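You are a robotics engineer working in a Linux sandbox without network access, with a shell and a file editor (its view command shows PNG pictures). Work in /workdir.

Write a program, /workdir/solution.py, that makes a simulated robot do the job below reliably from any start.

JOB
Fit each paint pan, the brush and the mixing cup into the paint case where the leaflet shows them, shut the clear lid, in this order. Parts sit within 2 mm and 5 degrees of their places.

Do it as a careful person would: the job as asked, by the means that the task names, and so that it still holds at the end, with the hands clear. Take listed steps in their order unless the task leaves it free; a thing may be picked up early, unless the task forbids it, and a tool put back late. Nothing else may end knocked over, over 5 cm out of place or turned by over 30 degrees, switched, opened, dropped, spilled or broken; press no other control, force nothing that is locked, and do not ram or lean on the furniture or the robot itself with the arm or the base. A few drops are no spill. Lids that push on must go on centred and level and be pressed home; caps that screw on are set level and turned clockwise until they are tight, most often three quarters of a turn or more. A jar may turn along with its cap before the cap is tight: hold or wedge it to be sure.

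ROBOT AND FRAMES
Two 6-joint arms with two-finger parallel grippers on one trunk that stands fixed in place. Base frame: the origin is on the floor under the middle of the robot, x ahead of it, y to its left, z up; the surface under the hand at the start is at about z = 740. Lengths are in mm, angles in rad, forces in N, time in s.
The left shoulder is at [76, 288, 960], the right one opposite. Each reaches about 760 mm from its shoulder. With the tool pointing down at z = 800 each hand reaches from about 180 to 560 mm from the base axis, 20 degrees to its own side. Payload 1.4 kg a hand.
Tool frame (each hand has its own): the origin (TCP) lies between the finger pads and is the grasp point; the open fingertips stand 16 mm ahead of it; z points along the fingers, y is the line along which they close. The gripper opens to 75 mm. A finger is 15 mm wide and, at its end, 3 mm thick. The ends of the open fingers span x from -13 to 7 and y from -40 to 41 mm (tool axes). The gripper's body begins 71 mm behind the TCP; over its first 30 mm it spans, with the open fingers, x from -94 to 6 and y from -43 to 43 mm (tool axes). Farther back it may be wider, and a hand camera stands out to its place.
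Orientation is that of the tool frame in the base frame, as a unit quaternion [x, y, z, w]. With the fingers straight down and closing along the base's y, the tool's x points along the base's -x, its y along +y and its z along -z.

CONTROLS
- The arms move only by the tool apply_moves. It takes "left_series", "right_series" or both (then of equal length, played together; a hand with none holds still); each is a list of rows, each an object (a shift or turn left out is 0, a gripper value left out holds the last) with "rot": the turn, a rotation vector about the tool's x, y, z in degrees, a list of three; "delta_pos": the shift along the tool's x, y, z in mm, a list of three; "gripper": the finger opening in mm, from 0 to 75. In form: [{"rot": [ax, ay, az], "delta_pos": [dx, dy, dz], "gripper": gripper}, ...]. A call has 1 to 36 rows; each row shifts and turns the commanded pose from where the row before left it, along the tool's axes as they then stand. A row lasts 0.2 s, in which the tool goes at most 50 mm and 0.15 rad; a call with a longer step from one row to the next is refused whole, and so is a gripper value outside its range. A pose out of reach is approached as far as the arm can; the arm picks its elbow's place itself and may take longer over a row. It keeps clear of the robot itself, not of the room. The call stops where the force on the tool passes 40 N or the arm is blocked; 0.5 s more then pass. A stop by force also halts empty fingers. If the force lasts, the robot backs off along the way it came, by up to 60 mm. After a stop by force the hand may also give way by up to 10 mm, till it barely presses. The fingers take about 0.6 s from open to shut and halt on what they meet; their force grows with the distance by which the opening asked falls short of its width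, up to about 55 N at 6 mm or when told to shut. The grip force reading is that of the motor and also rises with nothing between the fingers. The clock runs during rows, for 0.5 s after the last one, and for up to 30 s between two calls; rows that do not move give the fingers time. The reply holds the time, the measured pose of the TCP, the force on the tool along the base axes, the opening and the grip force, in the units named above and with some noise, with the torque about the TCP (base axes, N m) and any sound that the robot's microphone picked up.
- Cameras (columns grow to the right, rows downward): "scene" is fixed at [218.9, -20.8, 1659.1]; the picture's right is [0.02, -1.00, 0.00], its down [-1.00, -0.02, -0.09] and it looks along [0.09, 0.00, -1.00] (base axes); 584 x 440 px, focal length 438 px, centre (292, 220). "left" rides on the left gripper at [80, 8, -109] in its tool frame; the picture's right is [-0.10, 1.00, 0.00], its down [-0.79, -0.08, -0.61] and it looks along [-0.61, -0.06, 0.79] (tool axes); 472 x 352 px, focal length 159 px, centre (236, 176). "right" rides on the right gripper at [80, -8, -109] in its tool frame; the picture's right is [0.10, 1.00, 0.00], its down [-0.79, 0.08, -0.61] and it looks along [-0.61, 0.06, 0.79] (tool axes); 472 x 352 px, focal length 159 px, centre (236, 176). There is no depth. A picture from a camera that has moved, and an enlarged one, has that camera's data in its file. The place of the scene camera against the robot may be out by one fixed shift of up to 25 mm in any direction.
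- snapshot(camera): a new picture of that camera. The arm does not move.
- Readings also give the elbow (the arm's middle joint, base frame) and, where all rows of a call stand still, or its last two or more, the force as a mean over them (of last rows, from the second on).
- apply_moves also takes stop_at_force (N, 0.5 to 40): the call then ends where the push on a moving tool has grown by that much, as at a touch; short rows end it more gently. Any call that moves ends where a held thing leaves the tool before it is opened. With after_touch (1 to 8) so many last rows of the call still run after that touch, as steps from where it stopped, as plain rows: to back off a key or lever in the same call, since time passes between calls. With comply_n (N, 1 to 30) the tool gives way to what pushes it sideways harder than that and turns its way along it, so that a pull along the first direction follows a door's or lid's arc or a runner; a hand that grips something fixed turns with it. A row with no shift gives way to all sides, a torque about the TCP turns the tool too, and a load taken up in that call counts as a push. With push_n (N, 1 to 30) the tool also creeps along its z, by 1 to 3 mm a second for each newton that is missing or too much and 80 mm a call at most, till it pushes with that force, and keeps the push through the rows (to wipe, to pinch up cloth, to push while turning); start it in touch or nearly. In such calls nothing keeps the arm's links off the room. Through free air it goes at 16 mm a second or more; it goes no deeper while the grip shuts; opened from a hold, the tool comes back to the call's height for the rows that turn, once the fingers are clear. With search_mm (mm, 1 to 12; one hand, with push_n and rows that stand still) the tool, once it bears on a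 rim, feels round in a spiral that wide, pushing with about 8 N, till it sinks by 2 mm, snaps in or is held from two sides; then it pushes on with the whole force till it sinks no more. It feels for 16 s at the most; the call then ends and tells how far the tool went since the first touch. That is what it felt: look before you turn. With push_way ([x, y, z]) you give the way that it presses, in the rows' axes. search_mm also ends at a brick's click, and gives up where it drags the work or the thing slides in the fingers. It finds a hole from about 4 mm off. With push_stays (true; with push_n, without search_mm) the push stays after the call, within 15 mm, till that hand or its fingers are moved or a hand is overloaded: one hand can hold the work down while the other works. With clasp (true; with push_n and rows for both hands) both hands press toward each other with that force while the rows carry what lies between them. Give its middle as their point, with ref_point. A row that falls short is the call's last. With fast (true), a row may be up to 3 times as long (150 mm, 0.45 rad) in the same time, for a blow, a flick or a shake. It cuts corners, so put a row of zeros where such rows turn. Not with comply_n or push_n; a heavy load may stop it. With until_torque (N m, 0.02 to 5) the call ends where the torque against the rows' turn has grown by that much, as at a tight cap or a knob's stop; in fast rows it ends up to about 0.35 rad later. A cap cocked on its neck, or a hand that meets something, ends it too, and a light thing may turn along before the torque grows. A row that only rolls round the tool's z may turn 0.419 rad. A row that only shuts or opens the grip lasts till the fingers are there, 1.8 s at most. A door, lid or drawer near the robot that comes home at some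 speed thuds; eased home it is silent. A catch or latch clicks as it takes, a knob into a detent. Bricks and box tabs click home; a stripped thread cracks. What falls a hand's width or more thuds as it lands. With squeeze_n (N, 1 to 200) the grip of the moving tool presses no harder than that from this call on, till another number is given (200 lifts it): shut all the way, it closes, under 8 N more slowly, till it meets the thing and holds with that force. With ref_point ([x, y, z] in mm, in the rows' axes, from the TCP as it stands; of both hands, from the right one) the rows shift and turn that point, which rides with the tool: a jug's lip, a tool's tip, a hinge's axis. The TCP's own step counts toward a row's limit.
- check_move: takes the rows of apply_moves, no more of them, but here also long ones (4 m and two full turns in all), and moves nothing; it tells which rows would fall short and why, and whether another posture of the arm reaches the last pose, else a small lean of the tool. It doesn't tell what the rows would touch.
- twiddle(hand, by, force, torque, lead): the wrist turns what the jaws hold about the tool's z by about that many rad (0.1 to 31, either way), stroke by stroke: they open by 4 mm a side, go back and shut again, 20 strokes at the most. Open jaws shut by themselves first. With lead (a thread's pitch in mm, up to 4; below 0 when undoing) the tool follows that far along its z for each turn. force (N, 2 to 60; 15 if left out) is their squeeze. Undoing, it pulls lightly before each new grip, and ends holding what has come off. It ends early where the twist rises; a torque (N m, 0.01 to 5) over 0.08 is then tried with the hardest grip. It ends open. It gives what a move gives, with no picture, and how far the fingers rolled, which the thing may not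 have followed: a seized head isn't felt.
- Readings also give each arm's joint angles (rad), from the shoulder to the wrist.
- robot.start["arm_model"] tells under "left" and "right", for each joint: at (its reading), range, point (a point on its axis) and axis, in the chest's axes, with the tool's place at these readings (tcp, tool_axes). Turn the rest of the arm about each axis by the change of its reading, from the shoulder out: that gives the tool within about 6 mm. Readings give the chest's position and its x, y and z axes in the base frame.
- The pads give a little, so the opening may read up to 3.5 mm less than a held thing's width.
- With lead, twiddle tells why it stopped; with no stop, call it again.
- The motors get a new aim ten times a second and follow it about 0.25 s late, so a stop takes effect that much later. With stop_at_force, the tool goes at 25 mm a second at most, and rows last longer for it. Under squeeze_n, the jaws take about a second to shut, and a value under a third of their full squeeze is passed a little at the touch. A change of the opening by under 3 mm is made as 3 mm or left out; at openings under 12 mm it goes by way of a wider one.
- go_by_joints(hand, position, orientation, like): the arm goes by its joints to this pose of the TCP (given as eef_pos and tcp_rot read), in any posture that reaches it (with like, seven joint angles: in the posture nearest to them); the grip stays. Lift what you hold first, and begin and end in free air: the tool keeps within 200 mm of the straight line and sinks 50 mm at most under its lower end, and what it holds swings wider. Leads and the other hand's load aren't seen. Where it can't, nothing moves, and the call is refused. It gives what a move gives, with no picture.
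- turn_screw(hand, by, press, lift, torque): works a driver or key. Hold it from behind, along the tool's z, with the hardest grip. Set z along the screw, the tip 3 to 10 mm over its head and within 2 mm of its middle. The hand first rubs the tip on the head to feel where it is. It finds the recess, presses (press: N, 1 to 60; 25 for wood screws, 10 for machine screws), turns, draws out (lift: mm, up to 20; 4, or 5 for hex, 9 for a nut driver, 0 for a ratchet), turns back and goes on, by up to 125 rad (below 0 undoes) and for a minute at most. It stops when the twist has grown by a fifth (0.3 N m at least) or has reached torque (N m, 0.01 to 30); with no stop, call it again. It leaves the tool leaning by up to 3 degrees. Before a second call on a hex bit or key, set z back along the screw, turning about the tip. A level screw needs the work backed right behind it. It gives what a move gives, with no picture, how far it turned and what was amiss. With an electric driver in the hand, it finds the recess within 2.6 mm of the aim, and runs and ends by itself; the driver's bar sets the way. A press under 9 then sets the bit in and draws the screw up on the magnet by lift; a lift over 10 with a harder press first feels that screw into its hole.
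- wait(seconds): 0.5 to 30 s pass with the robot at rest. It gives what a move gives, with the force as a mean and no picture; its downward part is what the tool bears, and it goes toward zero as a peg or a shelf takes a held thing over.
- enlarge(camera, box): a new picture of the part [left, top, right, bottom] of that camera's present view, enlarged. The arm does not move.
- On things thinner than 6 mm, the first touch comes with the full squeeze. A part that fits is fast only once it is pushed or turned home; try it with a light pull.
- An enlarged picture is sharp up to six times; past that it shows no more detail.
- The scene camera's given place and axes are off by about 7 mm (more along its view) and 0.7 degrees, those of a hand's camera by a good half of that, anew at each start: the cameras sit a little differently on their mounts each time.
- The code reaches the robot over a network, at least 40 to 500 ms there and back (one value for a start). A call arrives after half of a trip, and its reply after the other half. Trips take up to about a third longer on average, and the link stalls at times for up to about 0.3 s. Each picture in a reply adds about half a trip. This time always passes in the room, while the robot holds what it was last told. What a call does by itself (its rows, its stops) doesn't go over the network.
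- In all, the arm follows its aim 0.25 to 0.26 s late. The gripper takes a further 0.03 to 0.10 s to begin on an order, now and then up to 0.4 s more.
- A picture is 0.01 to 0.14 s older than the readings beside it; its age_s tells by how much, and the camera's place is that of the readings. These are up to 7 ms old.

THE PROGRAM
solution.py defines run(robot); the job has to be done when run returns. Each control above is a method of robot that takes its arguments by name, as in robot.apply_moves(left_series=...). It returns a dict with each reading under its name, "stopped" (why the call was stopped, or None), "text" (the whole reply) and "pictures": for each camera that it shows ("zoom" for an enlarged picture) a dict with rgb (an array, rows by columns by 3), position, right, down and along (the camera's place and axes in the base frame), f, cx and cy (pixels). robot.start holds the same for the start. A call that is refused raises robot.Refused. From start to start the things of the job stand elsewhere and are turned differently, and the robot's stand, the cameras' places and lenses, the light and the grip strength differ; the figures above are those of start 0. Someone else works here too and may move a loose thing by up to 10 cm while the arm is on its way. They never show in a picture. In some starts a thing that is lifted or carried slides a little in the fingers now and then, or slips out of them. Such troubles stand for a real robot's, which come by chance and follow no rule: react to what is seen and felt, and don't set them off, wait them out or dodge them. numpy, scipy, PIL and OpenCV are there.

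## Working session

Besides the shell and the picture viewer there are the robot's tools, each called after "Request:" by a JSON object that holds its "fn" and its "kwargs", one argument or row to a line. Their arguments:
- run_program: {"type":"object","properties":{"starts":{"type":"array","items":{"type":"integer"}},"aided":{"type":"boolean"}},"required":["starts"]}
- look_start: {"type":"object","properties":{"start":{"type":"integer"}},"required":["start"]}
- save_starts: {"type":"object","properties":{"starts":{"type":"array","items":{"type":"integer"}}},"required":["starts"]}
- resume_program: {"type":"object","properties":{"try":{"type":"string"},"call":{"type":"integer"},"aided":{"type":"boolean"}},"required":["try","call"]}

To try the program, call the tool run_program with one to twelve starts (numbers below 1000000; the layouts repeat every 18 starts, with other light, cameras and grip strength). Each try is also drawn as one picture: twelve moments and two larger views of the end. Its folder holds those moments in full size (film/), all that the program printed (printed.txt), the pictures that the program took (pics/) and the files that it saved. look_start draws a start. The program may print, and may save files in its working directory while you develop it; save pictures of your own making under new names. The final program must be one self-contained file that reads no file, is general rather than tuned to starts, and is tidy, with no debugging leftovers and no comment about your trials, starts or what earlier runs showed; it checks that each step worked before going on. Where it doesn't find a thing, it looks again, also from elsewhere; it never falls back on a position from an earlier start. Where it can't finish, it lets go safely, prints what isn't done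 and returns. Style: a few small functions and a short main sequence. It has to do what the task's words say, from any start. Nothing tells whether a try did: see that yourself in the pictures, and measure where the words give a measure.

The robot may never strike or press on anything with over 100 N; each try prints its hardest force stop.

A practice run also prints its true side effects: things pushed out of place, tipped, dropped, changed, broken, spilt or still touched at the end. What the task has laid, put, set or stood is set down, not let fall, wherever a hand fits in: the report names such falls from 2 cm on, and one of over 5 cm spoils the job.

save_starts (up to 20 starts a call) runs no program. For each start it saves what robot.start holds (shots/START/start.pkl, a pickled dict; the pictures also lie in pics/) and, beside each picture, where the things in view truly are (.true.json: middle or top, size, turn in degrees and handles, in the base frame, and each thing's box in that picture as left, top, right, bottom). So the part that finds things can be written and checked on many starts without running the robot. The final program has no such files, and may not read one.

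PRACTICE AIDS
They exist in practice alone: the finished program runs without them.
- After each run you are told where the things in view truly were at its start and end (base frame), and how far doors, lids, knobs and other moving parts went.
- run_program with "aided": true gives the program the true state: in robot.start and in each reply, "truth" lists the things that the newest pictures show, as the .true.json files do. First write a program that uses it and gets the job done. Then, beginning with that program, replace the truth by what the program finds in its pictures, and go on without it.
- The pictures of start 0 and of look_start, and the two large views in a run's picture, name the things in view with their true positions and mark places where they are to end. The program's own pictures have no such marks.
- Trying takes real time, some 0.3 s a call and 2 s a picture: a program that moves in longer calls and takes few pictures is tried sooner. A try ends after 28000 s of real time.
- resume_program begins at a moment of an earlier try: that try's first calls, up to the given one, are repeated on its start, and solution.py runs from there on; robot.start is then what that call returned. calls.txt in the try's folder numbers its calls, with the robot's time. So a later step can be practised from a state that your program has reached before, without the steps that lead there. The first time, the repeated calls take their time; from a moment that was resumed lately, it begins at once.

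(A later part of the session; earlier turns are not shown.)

```bash
cd /workdir && cat src/6_survey.py src/7_job.py
```

```text
# ---------------------------------------------------------------- looking round

def survey(bench):
    """Calibrates both arms by the case, reads the leaflet and notes where the parts lie."""
    views = [view for arm in bench.arms for view in learn_arm(bench, arm)]
    for arm in sorted(bench.arms * 3, key=lambda arm: arm.parked):
        order = study_leaflet(bench, arm)
        if order:
            break
    else:
        raise Trouble("the leaflet could not be read")
    bench.seats = {**dict(zip(order, POCKETS)), "brush": BRUSH_SEAT, "cup": CUP_SEAT}
    for view in views:
        bench.notice(view)


def learn_arm(bench, arm):
    """Looks at the case from three poses; returns the views."""
    views, fingers = [], [arm.picture(put(arm.tool(), 5 * Z), 60)]
    for distance in (260, 220, 170, 240, 200, 250, 210):
        view = bench.look(arm, CASE_EDGES[::12, 0], distance)
        if fingers:
            fingers.append(arm.picture(put(arm.tool(), 5 * Z), 60))
            fingers = [] if arm.measure_fingers(fingers) else fingers
            view.camera = arm.camera()
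        views += [view] if not fingers and bench.calibrate(arm, view) else []
        if len(views) == 3:
            return views
    raise Trouble(f"the {arm.side} camera could not be matched to the case")


def study_leaflet(bench, arm):
    """Notes where the leaflet stands; returns the order of the colours in it, or None."""
    sheet = put(pose([150, 0, TABLE]) @ SHEET, grid([20, 60, 120, 200], np.linspace(-200, 200, 7), [0]))
    view = bench.look(arm, np.r_[sheet, CASE_EDGES[::25, 0]], 310, rot(-Y * 25 * DEG) @ Z)
    foot = find_leaflet(view) if bench.calibrate(arm, view) else None
    if foot is None:
        return None
    close = arm.picture(put(foot, DRAWING[:3, 3]), 110)
    foot = find_drawing(close, foot)
    if foot is None:
        return None
    bench.leaflet = foot
    bench.notice(view)
    return read_leaflet(close, foot)


def search(bench, name, near):
    """Looks over the table, outward from a place, until the part is found."""
    regions = [[*near[:2], TABLE], *grid([-130, 20, 160], [-400, -240, -80, 80, 240, 400], [TABLE])]
    for centre in np.array(sorted(regions, key=lambda p: norm(p[:2] - near[:2])) * 2):
        if name in bench.parts:
            return
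        arm = min(bench.arms, key=lambda a: norm((centre + a.origin - a.chain.point[0])[:2]) + 120 * a.parked)
        try:
            view = bench.look(arm, centre + grid([-80, 0, 80], [-90, 0, 90], [0]), 240)
        except Trouble:
            continue
        bench.calibrate(arm, view)
        bench.notice(view)
        bench.notice(arm.picture(centre, 150))
    raise Trouble(f"the {name} part is not in sight")


def examine(arm, name, guess, doubt):
    """The part's pose in a close view of where it is thought to be, or None if it isn't there."""
    kind = kind_of(name)
    view = arm.picture(put(guess, kind.patch.mean(0)), 25 + 1.2 * max(kind.high))
    sunk = np.clip(-guess[2, 3], 0, -FLOOR) * (norm(guess[:2, 3] - CUP_SEAT[:2, 3]) < 5)
    fits = [refine(view, kind, guess @ pose(shift), doubt, 3, sunk=sunk) for shift in grid([0, -4, 4], [0, -4, 4], [0])]
    T, _, share = max(fits, key=lambda fit: fit[2] * (fit[1] == name) - 0.005 * norm(fit[0][:3, 3] - guess[:3, 3]))
    if _ != name or share < 0.6:
        return None
    return bristles_first(view, T @ pose(20 * X)) if kind is BRUSH and T[2, 3] < -4 else T


# ---------------------------------------------------------------- planning a move

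class Move(NamedTuple):
    """A part's way from one pose to another; grip is the tool's pose in the part's frame."""
    name: str
    arm: Arm
    grip: np.ndarray
    width: float
    opening: float
    source: np.ndarray
    target: np.ndarray


def above(kind, T):
    return pose(Z * max(CARRY - T[2, 3] - kind.low[2], 18)) @ T


def level(T):
    return pose(T[:3, 3], rot(Z * heading(T)))


def tipped(kind, seat, back, height):
    """The part over its seat, tipped so that one corner leads, and set back from that corner."""
    lead = np.array(kind.lead)
    return pose(seat[:3, 3] - back * np.sign(lead) + height * Z, rot(cross(Z, lead) * DEG) @ seat[:3, :3])


def holds(bench, name, T, seated=False, room=None):
    """For each manner of gripping, the cheapest free way to have the fingers round the part: (cost, pose, opening, joints)."""
    kind, room, found = kind_of(name), room or bench.room([name]), {}
    for (turn, width), lean, up, k in itertools.product(kind.grips, LEANS, (0, 2), range(kind.turns)):
        P = T @ pose(R=rot(Z * 2 * np.pi * k / kind.turns))
        low, grip = tipped(kind, P, 0, 5) if seated else P, kind.grip(turn, lean, up)
        path = [low @ grip, pose(15 * Z) @ low @ grip, above(kind, low) @ grip]
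        for arm in bench.arms:
            if not all(arm.easy(arm.chain.solve(pose(arm.origin) @ G), 0.5) for G in path[::2]):
                continue
            gap, opening = max((min(min(room.hand_gap(G, width + play) for G in path), play / 2), width + play)
                               for play in ((8,) if seated else (8, 12, 16)))
            joints = [arm.joints(G) for G in path[::2]] if gap > 1.5 else [None]
            if all(q is not None for q in joints):
                cost = 15 / gap + abs(lean) / 15 + up / 2 + arm.strain(joints[1]) + 0.7 * arm.parked
                key = (arm, turn, width, lean, up)
                found[key] = min(found.get(key, [np.inf]), [cost, P, opening, joints[1]], key=lambda hold: hold[0])
    return found


def pair(name, here, there):
    """The cheapest move with one grip that suits both ends, or None."""
    cost = lambda key: here[key][0] + there[key][0] + 0.2 * norm(here[key][3] - there[key][3])
    key = min((key for key in here if key in there), key=cost, default=None)
    return key and Move(name, key[0], kind_of(name).grip(key[1], *key[3:]), key[2], here[key][2], here[key][1], there[key][1])


def detour(bench, name, here):
    """A move to a free spot on the table from which the part can go to its seat."""
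    kind, room = kind_of(name), bench.room([name], LID_OPEN)
    onward = holds(bench, name, bench.seats[name], True, room)
    spots = [lying(kind, p, yaw * DEG) for p in grid(range(-180, 41, 30), range(-240, 241, 30), [0]) for yaw in (0, 45, 90, 135)]
    body = grid(*(np.linspace(a, b, 5) for a, b in zip(kind.low[:2], kind.high[:2])), [kind.low[2] + 3])
    spots = [T for T in spots if room.beside(put(T, body)) > 22 and kind.corners(T)[:, 0].min() > TOP[0][0] + 30]
    for T in sorted(spots, key=lambda T: norm(T[:2, 3] - [-60, 0]) + 0.5 * norm(T[:2, 3] - bench.parts[name][:2, 3]))[:80:2]:
        move = pair(name, here, holds(bench, name, T))
        if move and pair(name, holds(bench, name, T, room=room), onward):
            return move
    raise Trouble(f"no free spot for the {name} part")


def next_move(bench, name):
    """The move that brings the part to its seat or nearer to that, or None if it can't be gripped."""
    here = holds(bench, name, bench.parts[name])
    return here and (pair(name, here, holds(bench, name, bench.seats[name], True)) or detour(bench, name, here))


# ---------------------------------------------------------------- picking and placing

def pick(bench, move):
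    """Takes the part, unless a close look shows that it lies otherwise than planned; returns whether it did."""
    name, arm, kind = move.name, move.arm, kind_of(move.name)
    arm.grip(move.opening)
    bench.go(arm, arm.aim(above(kind, move.source) @ move.grip))
    view = arm.picture()
    bench.calibrate(arm, view)
    bench.notice(view)
    seen = examine(arm, name, move.source, spread(4, 3, 2, 5))
    if seen is None:
        if norm(bench.parts[name][:3, 3] - move.source[:3, 3]) < 5:
            bench.forget(name)
        return False
    seen = level(seen)
    bench.parts[name], bench.sharpness[name] = pose(Z * max(0, TABLE - kind.low[2] - seen[2, 3])) @ seen, np.inf
    room, change = bench.room([name]), twist(inv(move.source) @ seen)
    gap = min(room.hand_gap(pose(rise * Z) @ bench.parts[name] @ move.grip, move.opening) for rise in (0, 15))
    if gap < 1 or norm(change[:2]) > 10 or abs(change[5]) > 12 * DEG:
        return False
    arm.lower(seen @ move.grip)
    if abs(arm.grip(0, kind.squeeze) - move.width + 1) > 4:
        raise Trouble(f"the grip missed the {name} part")
    bench.held = (name, inv(move.grip))
    del bench.parts[name]
    arm.follow([pose(6 * Z) @ seen @ move.grip, above(kind, seen) @ move.grip], 5)
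    return True


def sight_held(bench, arm):
    """Measures afresh where the hand is and how the part sits in it; returns the part's pose."""
    name, inside = bench.held
    bench.calibrate(arm, arm.picture())
    T = examine(arm, name, arm.tool() @ inside, spread(2, 2, 4, 3))
    if T is None:
        raise Trouble(f"the {name} part does not show in the hand")
    bench.held = (name, inv(arm.tool()) @ T)
    return T


def release(bench, arm, width):
    name, inside = bench.held
    kind, T = kind_of(name), arm.tool() @ inside
    bench.held, bench.parts[name], bench.sharpness[name] = None, level(T), 0
    arm.grip(width + 8)
    arm.follow([pose(10 * Z) @ arm.tool(), above(kind, T) @ inv(inside)], 5)


def insert(bench, move):
    """Dips the part's leading corner into its seat, slides it against the walls there and lets the rest down."""
    arm, kind, seat = move.arm, kind_of(move.name), move.target
    for _ in range(5):
        bench.go(arm, arm.aim(above(kind, tipped(kind, seat, 2, 0)) @ inv(bench.held[1])))
        sight_held(bench, arm)
        grip = inv(bench.held[1])
        arm.lower(tipped(kind, seat, 2, 5.5) @ grip)
        arm.follow([tipped(kind, seat, -4, 3.5) @ grip, tipped(kind, seat, -4, -1) @ grip, pose(-1 * Z) @ seat @ grip], 2)
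        miss = sight_held(bench, arm)[:3, 3] - seat[:3, 3]
        if norm(miss[:2]) < 1.5 and miss[2] < 3.5:
            return release(bench, arm, move.width)
        arm.follow([pose(12 * Z) @ arm.tool()], 4)
    raise Trouble(f"the {move.name} part would not go in")


def set_down(bench, move, target):
    arm = move.arm
    bench.go(arm, arm.aim(above(kind_of(move.name), target) @ move.grip))
    bench.calibrate(arm, arm.picture())
    arm.lower(pose(-1.5 * Z) @ target @ move.grip)
    release(bench, arm, move.width)


def check_seat(bench, arm, name, seat):
    """Notes whether the part lies in its seat."""
    T = examine(arm, name, seat, spread(1.5, 2, 3, 2))
    miss = None if T is None else twist(inv(seat) @ T)
    if miss is not None and norm(miss[:2]) < 1.6 and abs(miss[2]) < 2.5 and norm(miss[3:]) < 4 * DEG:
        bench.parts[name] = seat
        bench.done.add(name)
    else:
        bench.done.discard(name)
        bench.forget(name) if T is None else bench.parts.update({name: level(T)})


def recover(bench, move):
    """After a mishap, puts back what the hand still holds, or else opens and lifts it."""
    arm = move.arm
    arm.note(bench.robot.wait(seconds=1))
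    if bench.held and arm.opening > move.width / 2:
        arm.follow([pose(10 * Z) @ arm.tool()], 4)
        return set_down(bench, move, move.source)
    if bench.held:
        bench.last_seen[move.name], bench.held = arm.tool()[:3, 3], None
    arm.grip(move.opening)
    arm.follow([pose(Z * np.clip(45 - arm.tool()[2, 3], 0, 36)) @ arm.tool()], 5)


def carry(bench, move):
    try:
        if not pick(bench, move):
            return
        if norm(move.target[:3, 3] - bench.seats[move.name][:3, 3]) > 1:
            return set_down(bench, move, move.target)
        insert(bench, move)
    except Trouble:
        recover(bench, move)
        raise
    bench.calibrate(move.arm, move.arm.picture())
    check_seat(bench, move.arm, move.name, move.target)
```

```bash
cd /workdir && cat src/8_lid.py dev/hook.py dev/e8.py mk.sh dev/S.py
```

```text
# ---------------------------------------------------------------- the lid

FORK = 36


def fork_path(side, lean, first, last):
    """Tool poses that swing the open lid down by its tab: the far finger draws it over its balance, the near one bears it."""
    path = []
    for angle, finger in [(a, 1) for a in range(130, 65, -8)] + [(a, -1) for a in range(50, -3, -4)]:
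        slant = rot(-Y * np.interp(angle, [0, 130], [last, first]) * DEG)
        tab = put(lid_pose(angle * DEG), TAB) - finger * (FORK / 2 + 2) * slant[:, 0]
        path.append(pose(tab, slant @ downward(side * np.pi / 2, lean * DEG)) @ pose(-9 * Z))
    behind = pose(path[0][:3, 2] * -25 + 8 * rot(-Y * first * DEG)[:, 0]) @ path[0]
    return [behind, behind @ pose(25 * Z), *path, pose(-20 * X) @ path[-1], pose(-25 * X + 30 * Z) @ path[-1]]


def plan_swing(bench):
    room, plans = bench.room(["lid"]), []
    for arm, side, lean, first, last in itertools.product(bench.arms, (-1, 1), (0, -12, 12, -24, 24), (0, 12, 24, 36), (36, 50)):
        path = fork_path(side, lean, first, last)
        joints = [arm.chain.solve(pose(arm.origin) @ T) for T in path]
        if all(arm.easy(q) for q in joints) and min(room.hand_gap(T, FORK) for T in path) > 0.5:
            plans.append((max(map(arm.strain, joints)) + (first + abs(lean) - last) / 15 + 0.7 * arm.parked, arm, path))
    for _, arm, path in sorted(plans, key=lambda plan: plan[0]):
        if all(arm.joints(T) is not None for T in path):
            return arm, path
    raise Trouble("no way to swing the lid")


def lid_angle(bench, arm):
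    """Measures how far the lid stands open."""
    label = np.concatenate([put(lid_pose(angle), LABEL_EDGES[::10, 0]) for angle in (0, LID_OPEN)])
    for _ in range(4):
        view = bench.look(arm, np.r_[label, CASE_EDGES[::25, 0]], 240, rot(-Y * 20 * DEG) @ Z)
        angle = find_lid(view) if bench.calibrate(arm, view) else None
        if angle is not None:
            bench.lid = angle
            return angle
    raise Trouble("the lid's label is not in sight")


def swing_lid(bench, down):
    """Eases the lid down onto its catch, or opens it from there."""
    for _ in range(3):
        arm, path = plan_swing(bench)
        path = path if down else path[::-1]
        arm.grip(FORK)
        bench.go(arm, arm.aim(path[0]))
        bench.calibrate(arm, arm.picture())
        arm.follow(path, 5)
        bench.lid = CATCH if down else LID_OPEN
        if abs(bench.lid - lid_angle(bench, arm)) < (5 if down else 20) * DEG:
            return
    raise Trouble("the lid did not follow the hand")


def press_lid(bench):
    """Presses the lid's front with the fingertips, a little harder each time, until it clicks."""
    room, plans = bench.room(), []
    for arm, yaw, lean in itertools.product(bench.arms, range(-60, 61, 30), (0, 12, 24)):
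        T = pose([-36, 0, 14], downward(yaw * DEG, lean * DEG)) @ pose(-16 * Z)
        joints = [arm.joints(pose(rise * Z) @ T) for rise in (25, -45)]
        if all(q is not None for q in joints) and room.hand_gap(pose(25 * Z) @ T, 0) > 10:
            plans.append((arm.strain(joints[0]) + lean / 12 + 2 * arm.parked, arm, T))
    if not plans:
        raise Trouble("no way to press the lid")
    _, arm, T = min(plans, key=lambda plan: plan[0])
    arm.grip(0, 40)
    bench.go(arm, arm.aim(pose(25 * Z) @ T))
    for depth in range(0, 46, 5):
        arm.follow([pose(-depth * Z) @ T], 4)
        if "click" in arm.heard:
            break
    arm.follow([pose(25 * Z) @ T], 6)
    return arm


# ---------------------------------------------------------------- the job

def uncover(bench, name):
    """Moves aside what keeps the hand from the part: a neighbour, or the open lid."""
    T, loose = bench.parts[name], [other for other in bench.parts if other not in bench.done]
    for other in sorted(loose, key=lambda other: norm(bench.parts[other][:3, 3] - T[:3, 3]))[1:4]:
        if holds(bench, name, T, room=bench.room([name, other])):
            here = holds(bench, other, bench.parts[other])
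            if here:
                return carry(bench, detour(bench, other, here))
    if bench.lid < 2 * CATCH or not holds(bench, name, T, room=bench.room([name], CATCH)):
        bench.forget(name)
        raise Trouble(f"the {name} part can't be gripped where it lies")
    swing_lid(bench, down=True)


def next_step(bench, name):
    """Does one thing toward getting the part into its seat."""
    if name not in bench.parts:
        search(bench, name, bench.last_seen.get(name, np.array([90, 60, 0])))
    if bench.lid < LID_OPEN - 20 * DEG:
        for other, T in bench.parts.items():
            here = other not in bench.done and T[0, 3] > 50 and holds(bench, other, T)
            if here and not holds(bench, other, T, room=bench.room([other], LID_OPEN)):
                return carry(bench, detour(bench, other, here))
        return swing_lid(bench, down=False)
    here = holds(bench, name, bench.parts[name])
    if not here:
        return uncover(bench, name)
    carry(bench, pair(name, here, holds(bench, name, bench.seats[name], True)) or detour(bench, name, here))


def fit(bench, name):
    for _ in range(16):
        if name in bench.done:
            return
        try:
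            next_step(bench, name)
        except Trouble as trouble:
            print(f"Trying again: {trouble}.")
    raise Trouble(f"the {name} part is not in its place")


def inspect(bench):
    """Checks every seat."""
    arm = min(bench.arms, key=lambda arm: arm.parked)
    for _ in range(3):
        doubtful = [name for name in bench.seats if name not in bench.done]
        view = bench.look(arm, CASE_EDGES[::12, 0], 190)
        if bench.calibrate(arm, view):
            for name, seat in bench.seats.items():
                check_seat(bench, arm, name, seat)
            return len(bench.done) == len(PARTS)
    return False


def fill_case(bench):
    for _ in range(3):
        for name in bench.seats:
            fit(bench, name)
        if inspect(bench):
            return
    raise Trouble("not all parts stay in their places")


def shut_lid(bench):
    swing_lid(bench, down=True)
    for _ in range(3):
        if lid_angle(bench, press_lid(bench)) < CATCH / 2:
            return
    raise Trouble("the lid did not catch")


def run(robot):
    bench = Bench(robot)
    try:
        survey(bench)
        fill_case(bench)
        shut_lid(bench)
        print("Done: all parts are in their places and the lid is shut.")
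    except Trouble as trouble:
        print(f"Gave up: {trouble}. Not done: {', '.join([name for name in PARTS if name not in bench.done] + ['lid'])}.")
    for arm in bench.arms:
        bench.park(arm)


# ---- dev hooks
import pickle, time, traceback
np.set_printoptions(precision=2, suppress=True, linewidth=220, legacy="1.25")
LOG = []
STATE = {}
_picture = Arm.picture
def _pic(self, at=None, half=80.0):
    v = _picture(self, at, half)
    tag = "/".join(f.name for f in traceback.extract_stack()[-4:-1])
    b = STATE.get("bench")
    LOG.append(dict(view=v, tag=tag, side=self.side, q=self.q.copy(), tool=self.tool(), guess=v.camera.copy(), opening=self.opening, t=self.reply["t"], truth=self.reply.get("truth"), mount=self.mount.copy(), fix=self.fix.copy(),
        parts=dict(b.parts), held=b.held, leaflet=b.leaflet, lid=b.lid, origin=b.origin))
    return v
Arm.picture = _pic
_binit = Bench.__init__
def _bi(self, robot):
    _binit(self, robot); STATE["bench"] = self
Bench.__init__ = _bi
_vinit = View.__init__
def _vi(self, picture, camera):
    _vinit(self, picture, camera); self.raw = picture
View.__init__ = _vi
def dump():
    out = []
    for l in LOG:
        l = dict(l); v = l.pop("view")
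        l.update(png=cv2.imencode(".png", np.ascontiguousarray(v.raw["rgb"][:, :, ::-1]))[1], f=v.f, cx=v.raw["cx"], cy=v.raw["cy"], camera=v.camera)
        out.append(l)
    pickle.dump(out, open("log.pkl", "wb"))
def truths(reply):
    tr = {t["name"].replace(" paint pan", "").replace("paint ", "").replace("mixing ", ""): t for t in reply.get("truth") or []}
    STATE.setdefault("truth", {}).update(tr); tr = STATE["truth"]
    if "case" not in tr: return {}
    o = np.array([*tr["case"]["centre"][:2], 756])
    return {n: (np.array([*t["centre"][:2], t["foot_top_z"][0]]) - o, t["yaw"], t["tilt"]) for n, t in tr.items() if "yaw" in t}
def say(*a):
    b = STATE.get("bench")
    print(f"[{max(x.reply['t'] for x in b.arms):.0f}s #{len(LOG)}]" if b else "", *a)
_cal = Arm.calibrate
def _c(self, view, covered=()):
    g = view.camera; ok = _cal(self, view, covered)
    if STATE.get("verbose", 1) > 1 or not ok or norm((view.camera - g)[:3, 3]) > 4: say("  cal", self.side, ok, twist(view.camera @ inv(g)) * [1, 1, 1, 57, 57, 57])
    return ok
Arm.calibrate = _c
_mf = Arm.measure_fingers
def _m(self, views):
    m = self.mount[:3, 3].copy(); ok = _mf(self, views); say("  fingers", self.side, ok, self.mount[:3, 3] - m); return ok
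Arm.measure_fingers = _m
_route = route
def route(*a):
    t = time.time(); r = _route(*a)
    if len(r) > 1: say("  route", len(r), [a[0].tool(s[-1])[:3, 3].round() for s in r], f"{time.time() - t:.1f}s")
    return r

def tr_of(name):
    b = STATE["bench"]
    for a in sorted(b.arms, key=lambda a: a.reply["t"]): tr = truths(a.reply)
    t = tr.get(name)
    return t and f"true {t[0].round(1)} yaw {t[1]:.1f} tilt {t[2]:.1f}" or ""
def ps(T): return "None" if T is None else f"{T[:3, 3].round(1)} yaw {heading(T) / DEG:.1f} tilt {(T[:2, 2] / DEG).round(1)}"
_refine = refine
def refine(*a, **k):
    r = _refine(*a, **k); STATE.setdefault("shares", []).append(r[2]); return r
_examine = examine
def examine(arm, name, guess, doubt):
    STATE["shares"] = []
    T = _examine(arm, name, guess, doubt); LOG[-1].update(name=name, part_guess=guess, part=T, doubt=doubt)
    who = traceback.extract_stack()[-2].name
    say(f"   {who} {name}", ps(T), "| guess", guess[:3, 3].round(1) , f"sh {max(STATE['shares']):.2f} op {arm.opening:.1f}", tr_of(name)); return T
_carry = carry
def carry(bench, m):
    G = m.source @ m.grip
    say(f"MOVE {m.name} {m.arm.side} w{m.width} o{m.opening} lean {np.arccos(np.clip(-G[2, 2], -1, 1)) / DEG:.0f} tip {put(m.grip, 16 * Z)[2]:.1f}", m.source[:3, 3].round(), "->", m.target[:3, 3].round())
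    return _carry(bench, m)
_sl = study_leaflet
def study_leaflet(bench, arm):
    o = _sl(bench, arm); say("leaflet", ps(bench.leaflet), o and " ".join(o)); return o
_la = lid_angle
def lid_angle(bench, arm):
    a = _la(bench, arm); say("lid", round(a / DEG, 1), [t.get("now") for t in arm.reply.get("truth") or [] if "lid" in t["name"]]); return a
_se = search
def search(bench, name, near):
    say("search", name, near.round()); _se(bench, name, near)
_run = run
def run(robot):
    try:
        truths(robot.start); _run(robot); say("end")
    finally:
        dump()
def fill_case(bench):
    for name in list(bench.seats)[:3] + ["brush", "cup"]:
        for k in range(2):
            try:
                if name not in bench.done: next_step(bench, name)
            except Trouble as t: say("TROUBLE", t)
#!/bin/sh
cd /workdir && cat src/[0-9]_*.py dev/hook.py $@ > solution.py && python -c "import ast;ast.parse(open('solution.py').read())" && wc -l solution.py
import glob, sys, pickle, json
import numpy as np
src = "".join(open(f).read() for f in sorted(glob.glob("/workdir/src/[0-9]_*.py")))
exec(compile(src, "src", "exec"))
sys.path.insert(0, "/workdir/dev")
from lg import load, montage
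np.set_printoptions(precision=2, suppress=True, linewidth=200)
def mkview(l):
    v = View(dict(rgb=l["rgb"], f=l["f"], cx=l["cx"], cy=l["cy"]), l["camera"].copy())
    tool = l["camera"] @ inv(l["guess"]) @ l["tool"]
    v.free = v.without([put(tool, b) for b in hand_bodies(l["opening"])])
    v.raw = l["rgb"]; v.hand = tool
    return v
def draw(v, pts, im=None, col=(0, 255, 0), sc=2):
    if im is None: im = cv2.resize(v.raw, None, fx=sc, fy=sc, interpolation=cv2.INTER_CUBIC)
    for u in v.pixels(pts):
        u = (u + 0.5) * sc - 0.5
        if abs(u).max() < 5000: cv2.circle(im, (int(u[0] * 16), int(u[1] * 16)), 12, col, -1, cv2.LINE_AA, 4)
    return im
def rect(v, T, xs, ys, z, s=0.25, g=10):
    gx, gy = np.meshgrid(np.arange(*xs, s), np.arange(*ys, s), indexing="ij")
    r = sample(v.raw, v.pixels(put(T, np.stack([gx, gy, z + 0 * gx], -1))))
    if g:
        for x in range(xs[0], xs[1], g): r[int((x - xs[0]) / s), ::4] = (255, 0, 255)
        for y in range(ys[0], ys[1], g): r[::4, int((y - ys[0]) / s)] = (255, 0, 255)
    return r
def alltruth(s):
    out = {}
    for c in ("scene", "left", "right"):
        tr = json.load(open(f"/workdir/shots/{s}/pics/000_{c}.true.json"))
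        tr = tr if isinstance(tr, list) else [v for v in tr.values() if isinstance(v, list)][0]
        for t in tr: out[t["name"]] = t
    c = out["paint case"]["centre"]; o = np.array([c[0], c[1], 756.])
    P = {}
    for n, t in out.items():
        if "yaw" in t: P[n.replace(" paint pan", "").replace("paint ", "").replace("mixing ", "")] = pose([t["centre"][0] - o[0], t["centre"][1] - o[1], -16], rot(Z * t["yaw"] * DEG))
    return o, P
def scene(s):
    st = pickle.load(open(f"/workdir/shots/{s}/start.pkl", "rb")); p = st["pictures"]["scene"]
    o, P = alltruth(s)
    v = View(p, pose(-o) @ camera_pose(p)); v.raw = p["rgb"]
    T, _ = find_case(v, spread(25, 15, 2, 2), v.free); v.camera = inv(T) @ v.camera
    return v, o, P
def startview(s, cam):
    st = pickle.load(open(f"/workdir/shots/{s}/start.pkl", "rb")); p = st["pictures"][cam]
    o, P = alltruth(s)
    v = View(p, pose(-o) @ camera_pose(p)); v.raw = p["rgb"]
    if cam != "scene":
        tool = pose(-o) @ pose(st[cam + "_eef_pos"], Rotation.from_quat(st[cam + "_tcp_rot"]).as_matrix())
        v.free = v.without([put(tool, b) for b in hand_bodies(75)])
    T, _ = find_case(v, spread(25, 15, 2.5, 3), v.free); v.camera = inv(T) @ v.camera
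    return v, o, P
def startviews():
    import os
    f = "/workdir/dev/sv.pkl"
    if not os.path.exists(f):
        out = []
        for s in range(18):
            for cam in ("scene", "left", "right"):
                v, o, P = startview(s, cam)
                out.append((s, cam, v.raw, v.f, v.centre, v.camera, v.free.astype("u1"), o, P))
        pickle.dump(out, open(f, "wb"))
    for s, cam, raw, f, c, T, free, o, P in pickle.load(open(f, "rb")):
        v = View(dict(rgb=raw, f=f, cx=c[0] + .5, cy=c[1] + .5), T); v.raw = raw; v.free = free.astype("f4")
        yield s, cam, v, o, P
class Rb:
    class Refused(Exception): pass
LEAF = {3: (141, 90, 0), 5: (170, 0, 0), 7: (150, 92, 0), 13: (172, 0, 0), 16: (167, -22, 0), 17: (110, 92, -4)}
def fakebench(s):
    rb = Rb(); rb.start = pickle.load(open(f"/workdir/shots/{s}/start.pkl", "rb"))
    o, P = alltruth(s)
    g = globals(); fo = g["find_origin"]; g["find_origin"] = lambda r: o
    b = Bench(rb); g["find_origin"] = fo
    b.leaflet = P["leaflet"] @ pose(R=rot(Z * np.pi / 2)) @ pose([-99.5, 0, 0]) if "leaflet" in P else pose([*LEAF[s][:2], -16], rot(Z * LEAF[s][2] * DEG))
    b.parts = {n: lying(kind_of(n), P[n][:3, 3], heading(P[n])) for n in PARTS if n in P}
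    b.seats = {**dict(zip(PAINTS, POCKETS)), "brush": BRUSH_SEAT, "cup": CUP_SEAT}
    return b
def show(b, m):
    G = m.source @ m.grip; H = m.target @ m.grip
    lean = np.arccos(np.clip(-G[2, 2], -1, 1)) / DEG
    room = b.room([m.name])
    direct = norm(m.target[:3, 3] - b.seats[m.name][:3, 3]) < 1
    return f"{m.name}:{m.arm.side[0]} w{m.width} o{m.opening} l{lean:.0f} g{room.hand_gap(G, m.opening):.0f}" + ("" if direct else f" STAGE{m.target[:2, 3].round()}")
```

```bash
cd /workdir && ls runs && cat runs/014_start10/printed.txt | cut -c1-230
```

```text
002_start1
003_start0
004_start0
005_start1
006_start1
007_start0
008_start0
009_start0
010_start0
011_start0
012_start0
013_start0
013_start17
014_start10
[12s #3]   fingers left True [-6.41  2.17  2.68]
[12s #3]   cal left True [ 6.51 -1.59  2.76  0.12 -2.63 -0.06]
[48s #8]   fingers right True [-0.9  -1.39  2.86]
[48s #8]   cal right True [  1.14 -11.21  -4.77  -1.32   0.16   0.41]
[82s #12] leaflet [158.1  -2.4 -17.9] yaw -3.5 tilt [0.1 0.3] red orange yellow green blue purple brown black
[82s #12] MOVE red left w36 o52 lean 0 tip 8.0 [-95. -53. -16.] -> [20. 98. -6.]
[104s #14]    pick red [-96.8 -52.2 -16.5] yaw 2.7 tilt [0.7 0. ] | guess [-95.4 -53.2 -16. ] sh 1.00 op 51.0 true [-95. -53. -16.] yaw -177.0 tilt 0.0
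[125s #16]    sight_held red [19.1 97.3 17.3] yaw -91.0 tilt [-3.   4.6] | guess [18.7 99.8 16.2] sh 0.93 op 35.4 true [19. 98. 15.] yaw 89.0 tilt 6.0
[136s #18]    sight_held red [19.8 98.1 -5.4] yaw -89.8 tilt [-0.8  0.3] | guess [19.8 98.1 -5.3] sh 1.00 op 35.4 true [19. 98. -6.] yaw 90.0 tilt 1.0
[140s #20]    check_seat red [20.4 98.2 -6.2] yaw -89.7 tilt [-0.6 -0.9] | guess [20.  98.  -6.5] sh 1.00 op 44.4 true [20. 98. -7.] yaw 90.0 tilt 0.0
[140s #20] MOVE orange left w36 o48 lean 0 tip 8.0 [ 18. 289. -16.] -> [20. 70. -6.]
[153s #21]   cal left False [-0. -0. -0.  0.  0.  0.]
[153s #22]    pick orange [ 16.5 289.1 -16.6] yaw 31.8 tilt [ 0.6 -0.3] | guess [ 17.7 288.9 -16. ] sh 1.00 op 48.4 true [ 18. 286. -16.] yaw -148.0 tilt 0.0
[172s #24]    sight_held orange [21.5 71.5 18.5] yaw -90.6 tilt [-5.1  4.9] | guess [20.8 71.5 18.7] sh 0.96 op 35.4 true [21. 72. 15.] yaw 90.0 tilt 7.0
[183s #26]    sight_held orange [21.8 68.6  0.7] yaw -89.9 tilt [-1.   0.2] | guess [21.6 68.6  0.7] sh 1.00 op 35.4 true [21. 69.  0.] yaw 90.0 tilt 1.0
[187s #28]    sight_held orange [19.7 64.9 18. ] yaw -91.1 tilt [-3.2  6. ] | guess [19.7 64.9 17.9] sh 0.94 op 35.4 true [19. 66. 15.] yaw 89.0 tilt 7.0
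[198s #30]    sight_held orange [21.7 67.1  0.7] yaw -90.4 tilt [-0.9  0.1] | guess [21.7 67.1  0.8] sh 1.00 op 35.4 true [22. 68.  0.] yaw 90.0 tilt 1.0
[202s #32]    sight_held orange [20.3 64.5 18.1] yaw -90.5 tilt [-3.5  6.1] | guess [20.3 64.5 18.1] sh 0.96 op 35.4 true [20. 66. 16.] yaw 90.0 tilt 7.0
[213s #34]    sight_held orange [20.1 69.9 -6. ] yaw -89.9 tilt [-0.2  0. ] | guess [20.1 70.  -6. ] sh 1.00 op 35.4 true [21. 70. -7.] yaw 90.0 tilt 1.0
[217s #36]    check_seat orange [20.1 70.2 -6.2] yaw -90.4 tilt [-0.1 -0.9] | guess [20.  70.  -6.5] sh 1.00 op 44.4 true [20. 69. -7.] yaw 90.0 tilt 0.0
[217s #36] MOVE yellow left w36 o52 lean 12 tip 9.5 [-155. -154.  -16.] -> [20. 42. -6.]
[232s #38]    pick yellow [-157.4 -154.4  -14.5] yaw -4.8 tilt [0.9 0.3] | guess [-155.4 -153.6  -16. ] sh 1.00 op 52.4 true [-155. -154.  -16.] yaw -5.0 tilt 0.0
[254s #40]    sight_held yellow [20.5 39.1 22.3] yaw -90.9 tilt [-3.6  5.4] | guess [20.2 40.1 18.2] sh 0.91 op 35.6 true [20. 40. 19.] yaw -91.0 tilt 7.0
[264s #42]    sight_held yellow [19.7 42.1 -2.8] yaw -90.1 tilt [-0.1 -0.2] | guess [19.8 42.  -2.7] sh 1.00 op 35.6 true [20. 42. -3.] yaw -90.0 tilt 1.0
[269s #44]    sight_held yellow [21.9 38.2 21.8] yaw -91.4 tilt [-3.3 10.6] | guess [21.5 38.7 20.2] sh 0.64 op 35.6 true [21. 39. 17.] yaw -91.0 tilt 8.0
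[279s #46]    sight_held yellow [22.1 42.5  0.9] yaw -89.7 tilt [-1.3 -4.5] | guess [22.5 41.5  2.1] sh 1.00 op 35.6 true [22. 41. -1.] yaw -89.0 tilt 3.0
[284s #48]    sight_held yellow [21.9 37.9 21.3] yaw -91.4 tilt [-3.4 10.4] | guess [21.5 38.3 19.8] sh 0.64 op 35.6 true [21. 39. 16.] yaw -90.0 tilt 8.0
[294s #50]    sight_held yellow [21.4 41.5  1.9] yaw -89.6 tilt [-1.2 -3.9] | guess [21.8 40.4  2.8] sh 1.00 op 35.6 true [22. 41.  0.] yaw -89.0 tilt 2.0
[299s #52]    sight_held yellow [22.9 38.5 18.5] yaw -90.3 tilt [-4.5  6.5] | guess [22.9 38.5 18.4] sh 1.00 op 35.6 true [23. 39. 14.] yaw -90.0 tilt 9.0
[309s #54]    sight_held yellow [22.2 40.5  0.5] yaw -90.5 tilt [-0.4  0.2] | guess [22.4 41.3  1.3] sh 1.00 op 35.6 true [22. 41.  0.] yaw -90.0 tilt 2.0
[314s #56]    sight_held yellow [21.8 41.5 19.7] yaw -89.8 tilt [-4.9  5.7] | guess [20.9 37.4 19.5] sh 0.99 op 35.4 true [20. 38. 13.] yaw -90.0 tilt 10.0
[324s #58]    sight_held yellow [21.1 40.9  3.5] yaw -90.0 tilt [-0.1  0.5] | guess [21.3 40.9  3.5] sh 1.00 op 35.4 true [20. 37. -1.] yaw -90.0 tilt 4.0
[350s #59] TROUBLE the yellow part would not go in
[350s #59] MOVE yellow left w36 o52 lean 0 tip 8.0 [-160. -150.  -11.] -> [20. 42. -6.]
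[355s #61]    pick yellow [-156.2 -151.3  -14. ] yaw -5.5 tilt [0.9 0.1] | guess [-159.7 -150.5  -10.8] sh 1.00 op 52.4 true [-154. -150.  -16.] yaw -5.0 tilt 0.0
[376s #63]    sight_held yellow [24.7 34.5 22.3] yaw -91.2 tilt [-5.3  8.7] | guess [25.  40.2 19.2] sh 0.78 op 35.4 true [24. 40. 23.] yaw -91.0 tilt 7.0
[389s #65]    sight_held yellow [20.6 42.9 -2.3] yaw -90.0 tilt [-0.2 -1.7] | guess [20.6 41.5 -4. ] sh 0.89 op 35.4 true [21. 44.  0.] yaw -90.0 tilt 3.0
[394s #67]    sight_held yellow [22.7 38.  21.7] yaw -90.5 tilt [-4.6  5.2] | guess [22.8 36.3 20. ] sh 0.86 op 35.4 true [22. 40. 20.] yaw -90.0 tilt 6.0
[406s #69]    sight_held yellow [24.1 41.3 -0.9] yaw -90.2 tilt [-0.6 -0.1] | guess [23.6 41.3 -0.9] sh 0.97 op 35.4 true [24. 42.  0.] yaw -90.0 tilt 1.0
[411s #71]    sight_held yellow [19.9 36.9 18. ] yaw -89.5 tilt [-4.7  6.4] | guess [19.9 36.9 17.9] sh 0.92 op 35.4 true [19. 39. 16.] yaw -89.0 tilt 7.0
[423s #73]    sight_held yellow [19.  40.8 -0.7] yaw -90.4 tilt [ 0.1 -0.3] | guess [19.  40.7 -0.7] sh 0.98 op 35.4 true [19. 41.  0.] yaw -90.0 tilt 0.0
[428s #75]    sight_held yellow [22.1 35.5 19. ] yaw -90.3 tilt [-4.9  6.4] | guess [22.1 35.6 19. ] sh 0.92 op 35.4 true [21. 37. 17.] yaw -90.0 tilt 7.0
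[440s #77]    sight_held yellow [19.4 39.9 -2.6] yaw -90.2 tilt [-0.2  1.3] | guess [19.4 41.5 -0.7] sh 1.00 op 35.4 true [19. 42.  0.] yaw -90.0 tilt 0.0
[444s #79]    sight_held yellow [23.1 35.5 19. ] yaw -90.0 tilt [-4.4  6.6] | guess [23.1 35.5 18.9] sh 0.94 op 35.4 true [22. 39. 19.] yaw -90.0 tilt 6.0
[457s #81]    sight_held yellow [20.5 40.9 -2.6] yaw -90.4 tilt [-0.3  0.3] | guess [20.5 40.9 -2.5] sh 0.99 op 35.4 true [20. 43.  0.] yaw -90.0 tilt 1.0
[482s #82] TROUBLE the yellow part would not go in
[482s #82] MOVE brush left w12 o28 lean 0 tip -3.0 [-37. 332. -10.] -> [-23.  27.   2.]
[496s #83]   cal left False [ 0. -0. -0.  0.  0.  0.]
[496s #84]    pick brush [-35.9 330.7 -13.4] yaw -54.9 tilt [-0.6  0.9] | guess [-36.7 331.9 -10. ] sh 1.00 op 28.4 true [-37. 327. -17.] yaw -55.0 tilt 11.0
[511s #86]    sight_held brush [-29.1  25.6  22.9] yaw -90.0 tilt [1.1 1.1] | guess [-29.7  27.5  22.4] sh 0.89 op 11.1 true [-29.  25.  15.] yaw -91.0 tilt 54.0
[517s #88]    sight_held brush [-23.2  27.8  -0.9] yaw -89.9 tilt [0.  1.7] | guess [-23.2  28.    0.6] sh 0.97 op 11.1 true [-22.  28.  -6.] yaw -91.0 tilt 53.0
[521s #90]    check_seat brush [-23.   28.3   0.8] yaw -90.4 tilt [0.  0.5] | guess [-23.   27.2   2. ] sh 0.91 op 20.2 true [-22.  29.  -6.] yaw -91.0 tilt 54.0
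[521s #90] MOVE cup right w32 o48 lean 36 tip 10.1 [ 103. -146.  -16.] -> [-23. -86.  -6.]
[538s #91]   cal right True [2.81 2.08 4.49 0.45 0.44 0.1 ]
[538s #92]    pick cup [ 100.6 -144.7  -15.9] yaw 79.0 tilt [-0.3  0.2] | guess [ 102.9 -146.3  -16. ] sh 1.00 op 48.0 true [ 101. -146.  -16.] yaw -67.0 tilt 0.0
[548s #92]   route 2 [array([  15., -181.,   42.]), array([-33., -86.,  42.])] 0.8s
[561s #93]   cal right False [ 0.  0. -0.  0.  0.  0.]
[561s #94]    sight_held cup [-16.2 -84.9  24.5] yaw 0.1 tilt [-7.   1.1] | guess [-21.6 -85.9  21.6] sh 0.98 op 31.1 true [-20. -86.  23.] yaw -145.0 tilt 7.0
[571s #95]   cal right False [ 0.  0. -0.  0.  0.  0.]
[571s #96]    sight_held cup [-25.4 -85.5  -3.1] yaw -0.1 tilt [-3.4  0.4] | guess [-20.  -84.9  -4.2] sh 0.75 op 31.1 true [-24. -85.  -3.] yaw -146.0 tilt 1.0
[575s #98]    sight_held cup [-18.3 -88.5  18.8] yaw 0.1 tilt [-3.7  0.3] | guess [-23.8 -88.9  19.6] sh 0.84 op 31.1 true [-21. -88.  17.] yaw -146.0 tilt 4.0
[584s #99]   cal right False [ 0.  0. -0.  0.  0.  0.]
[584s #100]    sight_held cup [-24.3 -86.4  -1.8] yaw -0.2 tilt [-1.8  0.3] | guess [-19.4 -85.8  -3.1] sh 0.81 op 31.1 true [-23. -86.  -3.] yaw -146.0 tilt 1.0
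[589s #102]    sight_held cup [-18.5 -88.8  15.6] yaw -0.4 tilt [-5.7  0.8] | guess [-23.5 -89.5  16.4] sh 0.87 op 31.1 true [-21. -89.  13.] yaw -146.0 tilt 6.0
[598s #103]   cal right False [ 0.  0. -0.  0.  0.  0.]
[598s #104]    sight_held cup [-24.2 -86.   -1.8] yaw 0.0 tilt [-1.7  0.5] | guess [-19.5 -85.5  -3. ] sh 0.80 op 31.1 true [-23. -86.  -3.] yaw -146.0 tilt 1.0
[603s #106]    sight_held cup [-17.2 -87.3  16.4] yaw 0.1 tilt [-5.5  0.3] | guess [-21.7 -87.8  17.2] sh 0.85 op 31.1 true [-20. -87.  14.] yaw -146.0 tilt 6.0
[612s #107]   cal right False [ 0.  0. -0.  0.  0.  0.]
[612s #108]    sight_held cup [-24.1 -85.9  -1.4] yaw 0.1 tilt [-0.8  0.3] | guess [-19.8 -85.2  -2.7] sh 0.87 op 31.1 true [-23. -86.  -4.] yaw -146.0 tilt 1.0
[617s #110]    sight_held cup [-17.5 -87.8  16.6] yaw -0.2 tilt [-6.5  0.7] | guess [-22.1 -88.5  17.5] sh 0.89 op 31.1 true [-20. -88.  14.] yaw -146.0 tilt 7.0
[626s #111]   cal right False [ 0.  0. -0.  0.  0.  0.]
[626s #112]    sight_held cup [-24.2 -86.2  -1.7] yaw -0.0 tilt [-1.2  0.1] | guess [-19.6 -85.5  -2.9] sh 0.83 op 31.1 true [-24. -86.  -3.] yaw -146.0 tilt 1.0
[632s #112]   route 3 [array([   7., -136.,   43.]), array([  83., -168.,   43.]), array([ 101., -155.,   43.])] 0.6s
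[653s #113] TROUBLE the cup part would not go in
[653s #113] MOVE cup right w32 o48 lean 42 tip 10.7 [ 104. -145.  -14.] -> [-23. -86.  -6.]
[657s #115]    pick cup [ 105.  -143.8  -15.2] yaw 78.9 tilt [-0.2  0.3] | guess [ 103.9 -145.3  -14.2] sh 1.00 op 48.2 true [ 105. -145.  -16.] yaw -67.0 tilt 0.0
[666s #115]   route 2 [array([  55., -184.,   41.]), array([-34., -86.,  41.])] 0.8s
[678s #116]   cal right False [ 0.  0. -0.  0.  0.  0.]
[678s #117]    sight_held cup [-17.7 -86.1  18.4] yaw 0.5 tilt [-5.4  0.3] | guess [-21.1 -87.1  20.1] sh 0.84 op 30.8 true [-19. -87.  15.] yaw -145.0 tilt 6.0
[688s #118]   cal right False [ 0. -0. -0.  0.  0.  0.]
[688s #119]    sight_held cup [-21.4 -85.6  -5.7] yaw -0.4 tilt [-0.   0.5] | guess [-20.7 -85.2  -5.8] sh 0.91 op 30.8 true [-23. -86.  -7.] yaw -146.0 tilt 1.0
[692s #120]   cal right False [ 0.  0. -0.  0.  0.  0.]
[692s #121]    sight_held cup [-21.2 -87.2  18.6] yaw -0.1 tilt [-6.7  0.7] | guess [-21.9 -87.5  18.8] sh 0.82 op 30.8 true [-23. -88.  15.] yaw -146.0 tilt 7.0
[702s #122]   cal right False [ 0.  0. -0.  0.  0.  0.]
[702s #123]    sight_held cup [-25.4 -85.7  -4.9] yaw -0.4 tilt [1.9 0.4] | guess [-20.3 -85.   -5.4] sh 0.93 op 30.8 true [-23. -86.  -7.] yaw -146.0 tilt 3.0
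[707s #124]   cal right False [0. 0. 0. 0. 0. 0.]
[707s #125]    sight_held cup None | guess [-23.  -88.2  17.8] sh 0.65 op 30.8 true [-20. -87.  15.] yaw -146.0 tilt 5.0
[711s #125]   route 3 [array([  7., -99.,  52.]), array([  72., -164.,   52.]), array([ 102., -156.,   42.])] 0.8s
[737s #126] TROUBLE the cup part does not show in the hand
[777s #128] lid 1.2 [2.6]
[804s #129] lid -0.5 [-0.0]
Done: all parts are in their places and the lid is shut.
[811s #129] end
```

```bash
cd /workdir && cat dev/v.py dev/lg.py dev/t_held.py dev/t_plan.py; ls runs/014_start10
```

```text
exec(open("/workdir/dev/S.py").read())
L=load(sys.argv[1]); idx=eval(sys.argv[2]); ims=[]; sc=float(sys.argv[4]) if len(sys.argv)>4 else 1
for i in idx:
    l=L[i]; v=mkview(l); v.raw=v.raw.copy()
    v.raw[v.free<0.5]=(v.raw[v.free<0.5]*0.8+[30,0,0]).astype("u1")
    im=draw(v,CASE_EDGES[:,0],col=(255,0,255),sc=sc)
    if l.get("name"):
        T=l["part"] if l["part"] is not None else l["part_guess"]
        im=draw(v,put(T,kind_of(l["name"]).edges(inv(T)@v.camera[:,3])[::2,0]),im,sc=sc)
    ims.append(im)
montage(ims,int(sys.argv[3]),"view/m.png",labels=[f"{i+1} {L[i]['tag'].split('/')[-1]}" for i in idx])
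import pickle, sys, cv2, numpy as np
def load(d):
    L = pickle.load(open(d + "/log.pkl", "rb"))
    for l in L:
        l["rgb"] = cv2.imdecode(l["png"], 1)[:, :, ::-1].copy()
    return L
def montage(ims, cols, out, sc=1, labels=None):
    ims=[cv2.resize(np.ascontiguousarray(i),None,fx=sc,fy=sc,interpolation=cv2.INTER_CUBIC if sc>1 else cv2.INTER_AREA) for i in ims]
    H=max(i.shape[0] for i in ims);W=max(i.shape[1] for i in ims)
    rows=(len(ims)+cols-1)//cols
    M=np.zeros((rows*H,cols*W,3),np.uint8)
    for j,im in enumerate(ims):
        if labels: cv2.putText(im,str(labels[j]),(3,14),0,0.45,(255,255,0),1)
        M[(j//cols)*H:(j//cols)*H+im.shape[0],(j%cols)*W:(j%cols)*W+im.shape[1]]=im
    cv2.imwrite(out,M[:,:,::-1])
if __name__=="__main__":
    L=load(sys.argv[1]); idx=eval(sys.argv[2]) if len(sys.argv)>2 else range(len(L))
    idx=[i for i in idx if i<len(L)]
    for i in idx: print(i,L[i]["tag"],L[i]["side"],round(L[i]["f"]),L[i]["camera"][:3,3].round())
    montage([L[i]["rgb"] for i in idx], int(sys.argv[3]) if len(sys.argv)>3 else 4,"view/m.png",float(sys.argv[4]) if len(sys.argv)>4 else 1,[f"{i} {L[i]['tag']}" for i in idx])
exec(open("/workdir/dev/S.py").read())
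L=load(sys.argv[1])
class A: pass
def tr(l,name):
    T={t["name"].replace(" paint pan","").replace("paint ","").replace("mixing ",""):t for t in l["truth"] or []}
    return T.get(name)
for i,l in enumerate(L):
    if l.get("name") and "sight_held" in l["tag"]:
        v=mkview(l); a=A(); a.picture=lambda *k: v; n=l["name"]
        out=[]
        for d in (spread(2,2,4,3),spread(2,2,0.5,1)):
            T=examine(a,n,l["part_guess"],d)
            out.append("None" if T is None else f"{T[:3,3].round(1)} {(T[:2,2]/DEG).round(1)} inhand {(inv(v.camera@inv(l['mount'])@T*0+v.camera@inv(l['mount']))@T)[:3,3].round(1)}")
        print(i+1,n,"old",None if l["part"] is None else l["part"][:3,3].round(1),*out,sep=" | ")
exec(open("/workdir/dev/S.py").read())
import time
for s in eval(sys.argv[1]):
    b = fakebench(s); out = []; t = time.time()
    try:
        arm, path = plan_swing(b); out.append(f"lid {arm.side} {path[0][:3,2].round(2)} {path[-1][:3,2].round(2)}")
    except Trouble as e: out.append(f"FAIL {e}")
    for n in PARTS:
        if n not in b.parts: out.append(n + ":unknown"); continue
        for _ in range(3):
            try:
                m = next_move(b, n)
                if not m:
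                    b.lid = 2.5 * DEG; here = holds(b, n, b.parts[n])
                    out.append(f"{n}:LID" if here else f"{n}:BLOCKED{b.parts[n][:2,3].round()}")
                    m = here and detour(b, n, here)
            except Trouble as e:
                out.append(f"FAIL {e}"); m = None
            if m and ('STAGE' in show(b, m) or abs((m.source @ m.grip)[2,2]) < 0.9): out.append(show(b, m))
            b.lid = LID_OPEN
            b.parts[n] = m.target if m else b.seats[n]
            if norm(b.parts[n][:3, 3] - b.seats[n][:3, 3]) < 1: break
    print(s, f"{time.time() - t:.0f}s", " | ".join(out), flush=True)
calls.txt
film
film.png
log.pkl
pics
printed.txt
solution.py
```

```bash
cd /workdir && ls runs/00[5-9]* runs/01[0-2]* | grep -v png | head -80; cat dev/t_rest.py | head -40; head -c 1500 runs/014_start10/calls.txt
```

```text
runs/005_start1:
calls.txt
film
log.pkl
pics
printed.txt
solution.py

runs/006_start1:
calls.txt
film
pics
printed.txt
solution.py

runs/007_start0:
calls.txt
film
pics
printed.txt
solution.py

runs/008_start0:
calls.txt
film
pics
printed.txt
solution.py

runs/009_start0:
calls.txt
film
log.pkl
pics
printed.txt
solution.py

runs/010_start0:
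calls.txt
film
pics
printed.txt
solution.py

runs/011_start0:
calls.txt
film
pics
printed.txt
solution.py

runs/012_start0:
calls.txt
film
log.pkl
pics
printed.txt
solution.py
exec(open("/workdir/dev/S.py").read())
def rect(v, T, xs, ys, z, s=0.25, g=10):
    gx, gy = np.meshgrid(np.arange(*xs, s), np.arange(*ys, s), indexing="ij")
    r = sample(v.raw, v.pixels(put(T, np.stack([gx, gy, z + 0 * gx], -1))))
    for x in range(xs[0], xs[1], g): r[int((x - xs[0]) / s), ::4] = (255, 255, 0)
    for y in range(ys[0], ys[1], g): r[::4, int((y - ys[0]) / s)] = (255, 255, 0)
    return r
def scene(s):
    st = pickle.load(open(f"shots/{s}/start.pkl", "rb")); p = st["pictures"]["scene"]
    tr = json.load(open(f"shots/{s}/pics/000_scene.true.json"))
    tr = tr if isinstance(tr, list) else [v for v in tr.values() if isinstance(v, list)][0]
    c = [t for t in tr if t["name"] == "paint case"][0]["centre"]; o = np.array([c[0], c[1], 756.])
    v = View(p, pose(-o) @ camera_pose(p)); v.raw = p["rgb"]
    T, _ = find_case(v, spread(25, 15, 2, 2), v.free); v.camera = inv(T) @ v.camera
    return v, o, tr
if __name__ == "__main__":
    L = load("runs/009_start0")
    ims = [rect(mkview(L[i]), np.eye(4), (-170, -90), (-70, 50), -12, 0.3) for i in (5, 7, 12, 3)]
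    for s in (1, 3, 5, 8, 9, 12, 14, 15, 16, 17, 11, 2):
        v, o, tr = scene(s); ims.append(rect(v, np.eye(4), (-170, -90), (-70, 50), -12, 0.3))
    montage(ims, 4, "view/m.png")
    for s in range(18):
        v, o, tr = scene(s); l = [t for t in tr if t["name"] == "leaflet"][0]
        print(s, o, np.array(l["centre"]) - o, l["yaw"], l["size"])
1 0.6 s enlarge
2 8.4 s apply_moves
3 12.2 s apply_moves
4 12.3 s snapshot
5 12.4 s enlarge
6 18.3 s apply_moves
7 18.4 s snapshot
8 24.5 s apply_moves
9 24.6 s snapshot
10 24.8 s enlarge
11 33.0 s apply_moves
12 37.4 s apply_moves
13 45.3 s apply_moves
14 47.9 s apply_moves
15 48.0 s snapshot
16 48.1 s enlarge
17 56.4 s apply_moves
18 59.8 s apply_moves
19 59.9 s snapshot
20 67.7 s apply_moves
21 67.8 s snapshot
22 76.0 s apply_moves
23 81.6 s apply_moves
24 81.7 s snapshot
25 83.7 s enlarge
26 87.9 s apply_moves
27 95.8 s apply_moves
28 96.6 s apply_moves
29 103.9 s apply_moves
30 104.0 s snapshot
31 104.3 s enlarge
32 107.9 s apply_moves
33 109.9 s apply_moves
34 112.7 s apply_moves
35 120.6 s apply_moves
36 125.4 s apply_moves
37 125.5 s snapshot
38 125.8 s enlarge
39 129.2 s apply_moves
40 135.8 s apply_moves
41 135.9 s snapshot
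42 136.1 s enlarge
43 137.4 s apply_moves
44 139.8 s apply_moves
45 139.9 s snapshot
46 140.1 s enlarge
47 141.7 s apply_moves
48 149.6 s apply_moves
49 152.6 s apply_moves
50 152.7 s snapshot
51 152.9 s enlarge
52 156.5 s apply_moves
53 158.3 s apply_moves
54 161.1 s apply_moves
55 168.9 s apply_moves
56 171.6 s apply_moves
57 171.7 s snapshot
58 171.8 s enlarge
59 175.2 s apply_moves
60 182.6 s apply_moves
61 182.7 s snapshot
62 182.9 s enlarge
63 184.6 s apply_moves
64 186.8 s apply_moves
65 186.9 s snapshot
66 187.1 s enlarge
67 190.1 s apply_moves
68 197.7 s apply_moves
69 197.8 s snapshot
70 198.0 s enlarge
71 199.7 s apply_moves
72 202.1 s
```

```bash
cd /workdir && python dev/v.py runs/014_start10 "[92,93,94,95,14,15]" 3 1.3
```

```text
(no output)
```

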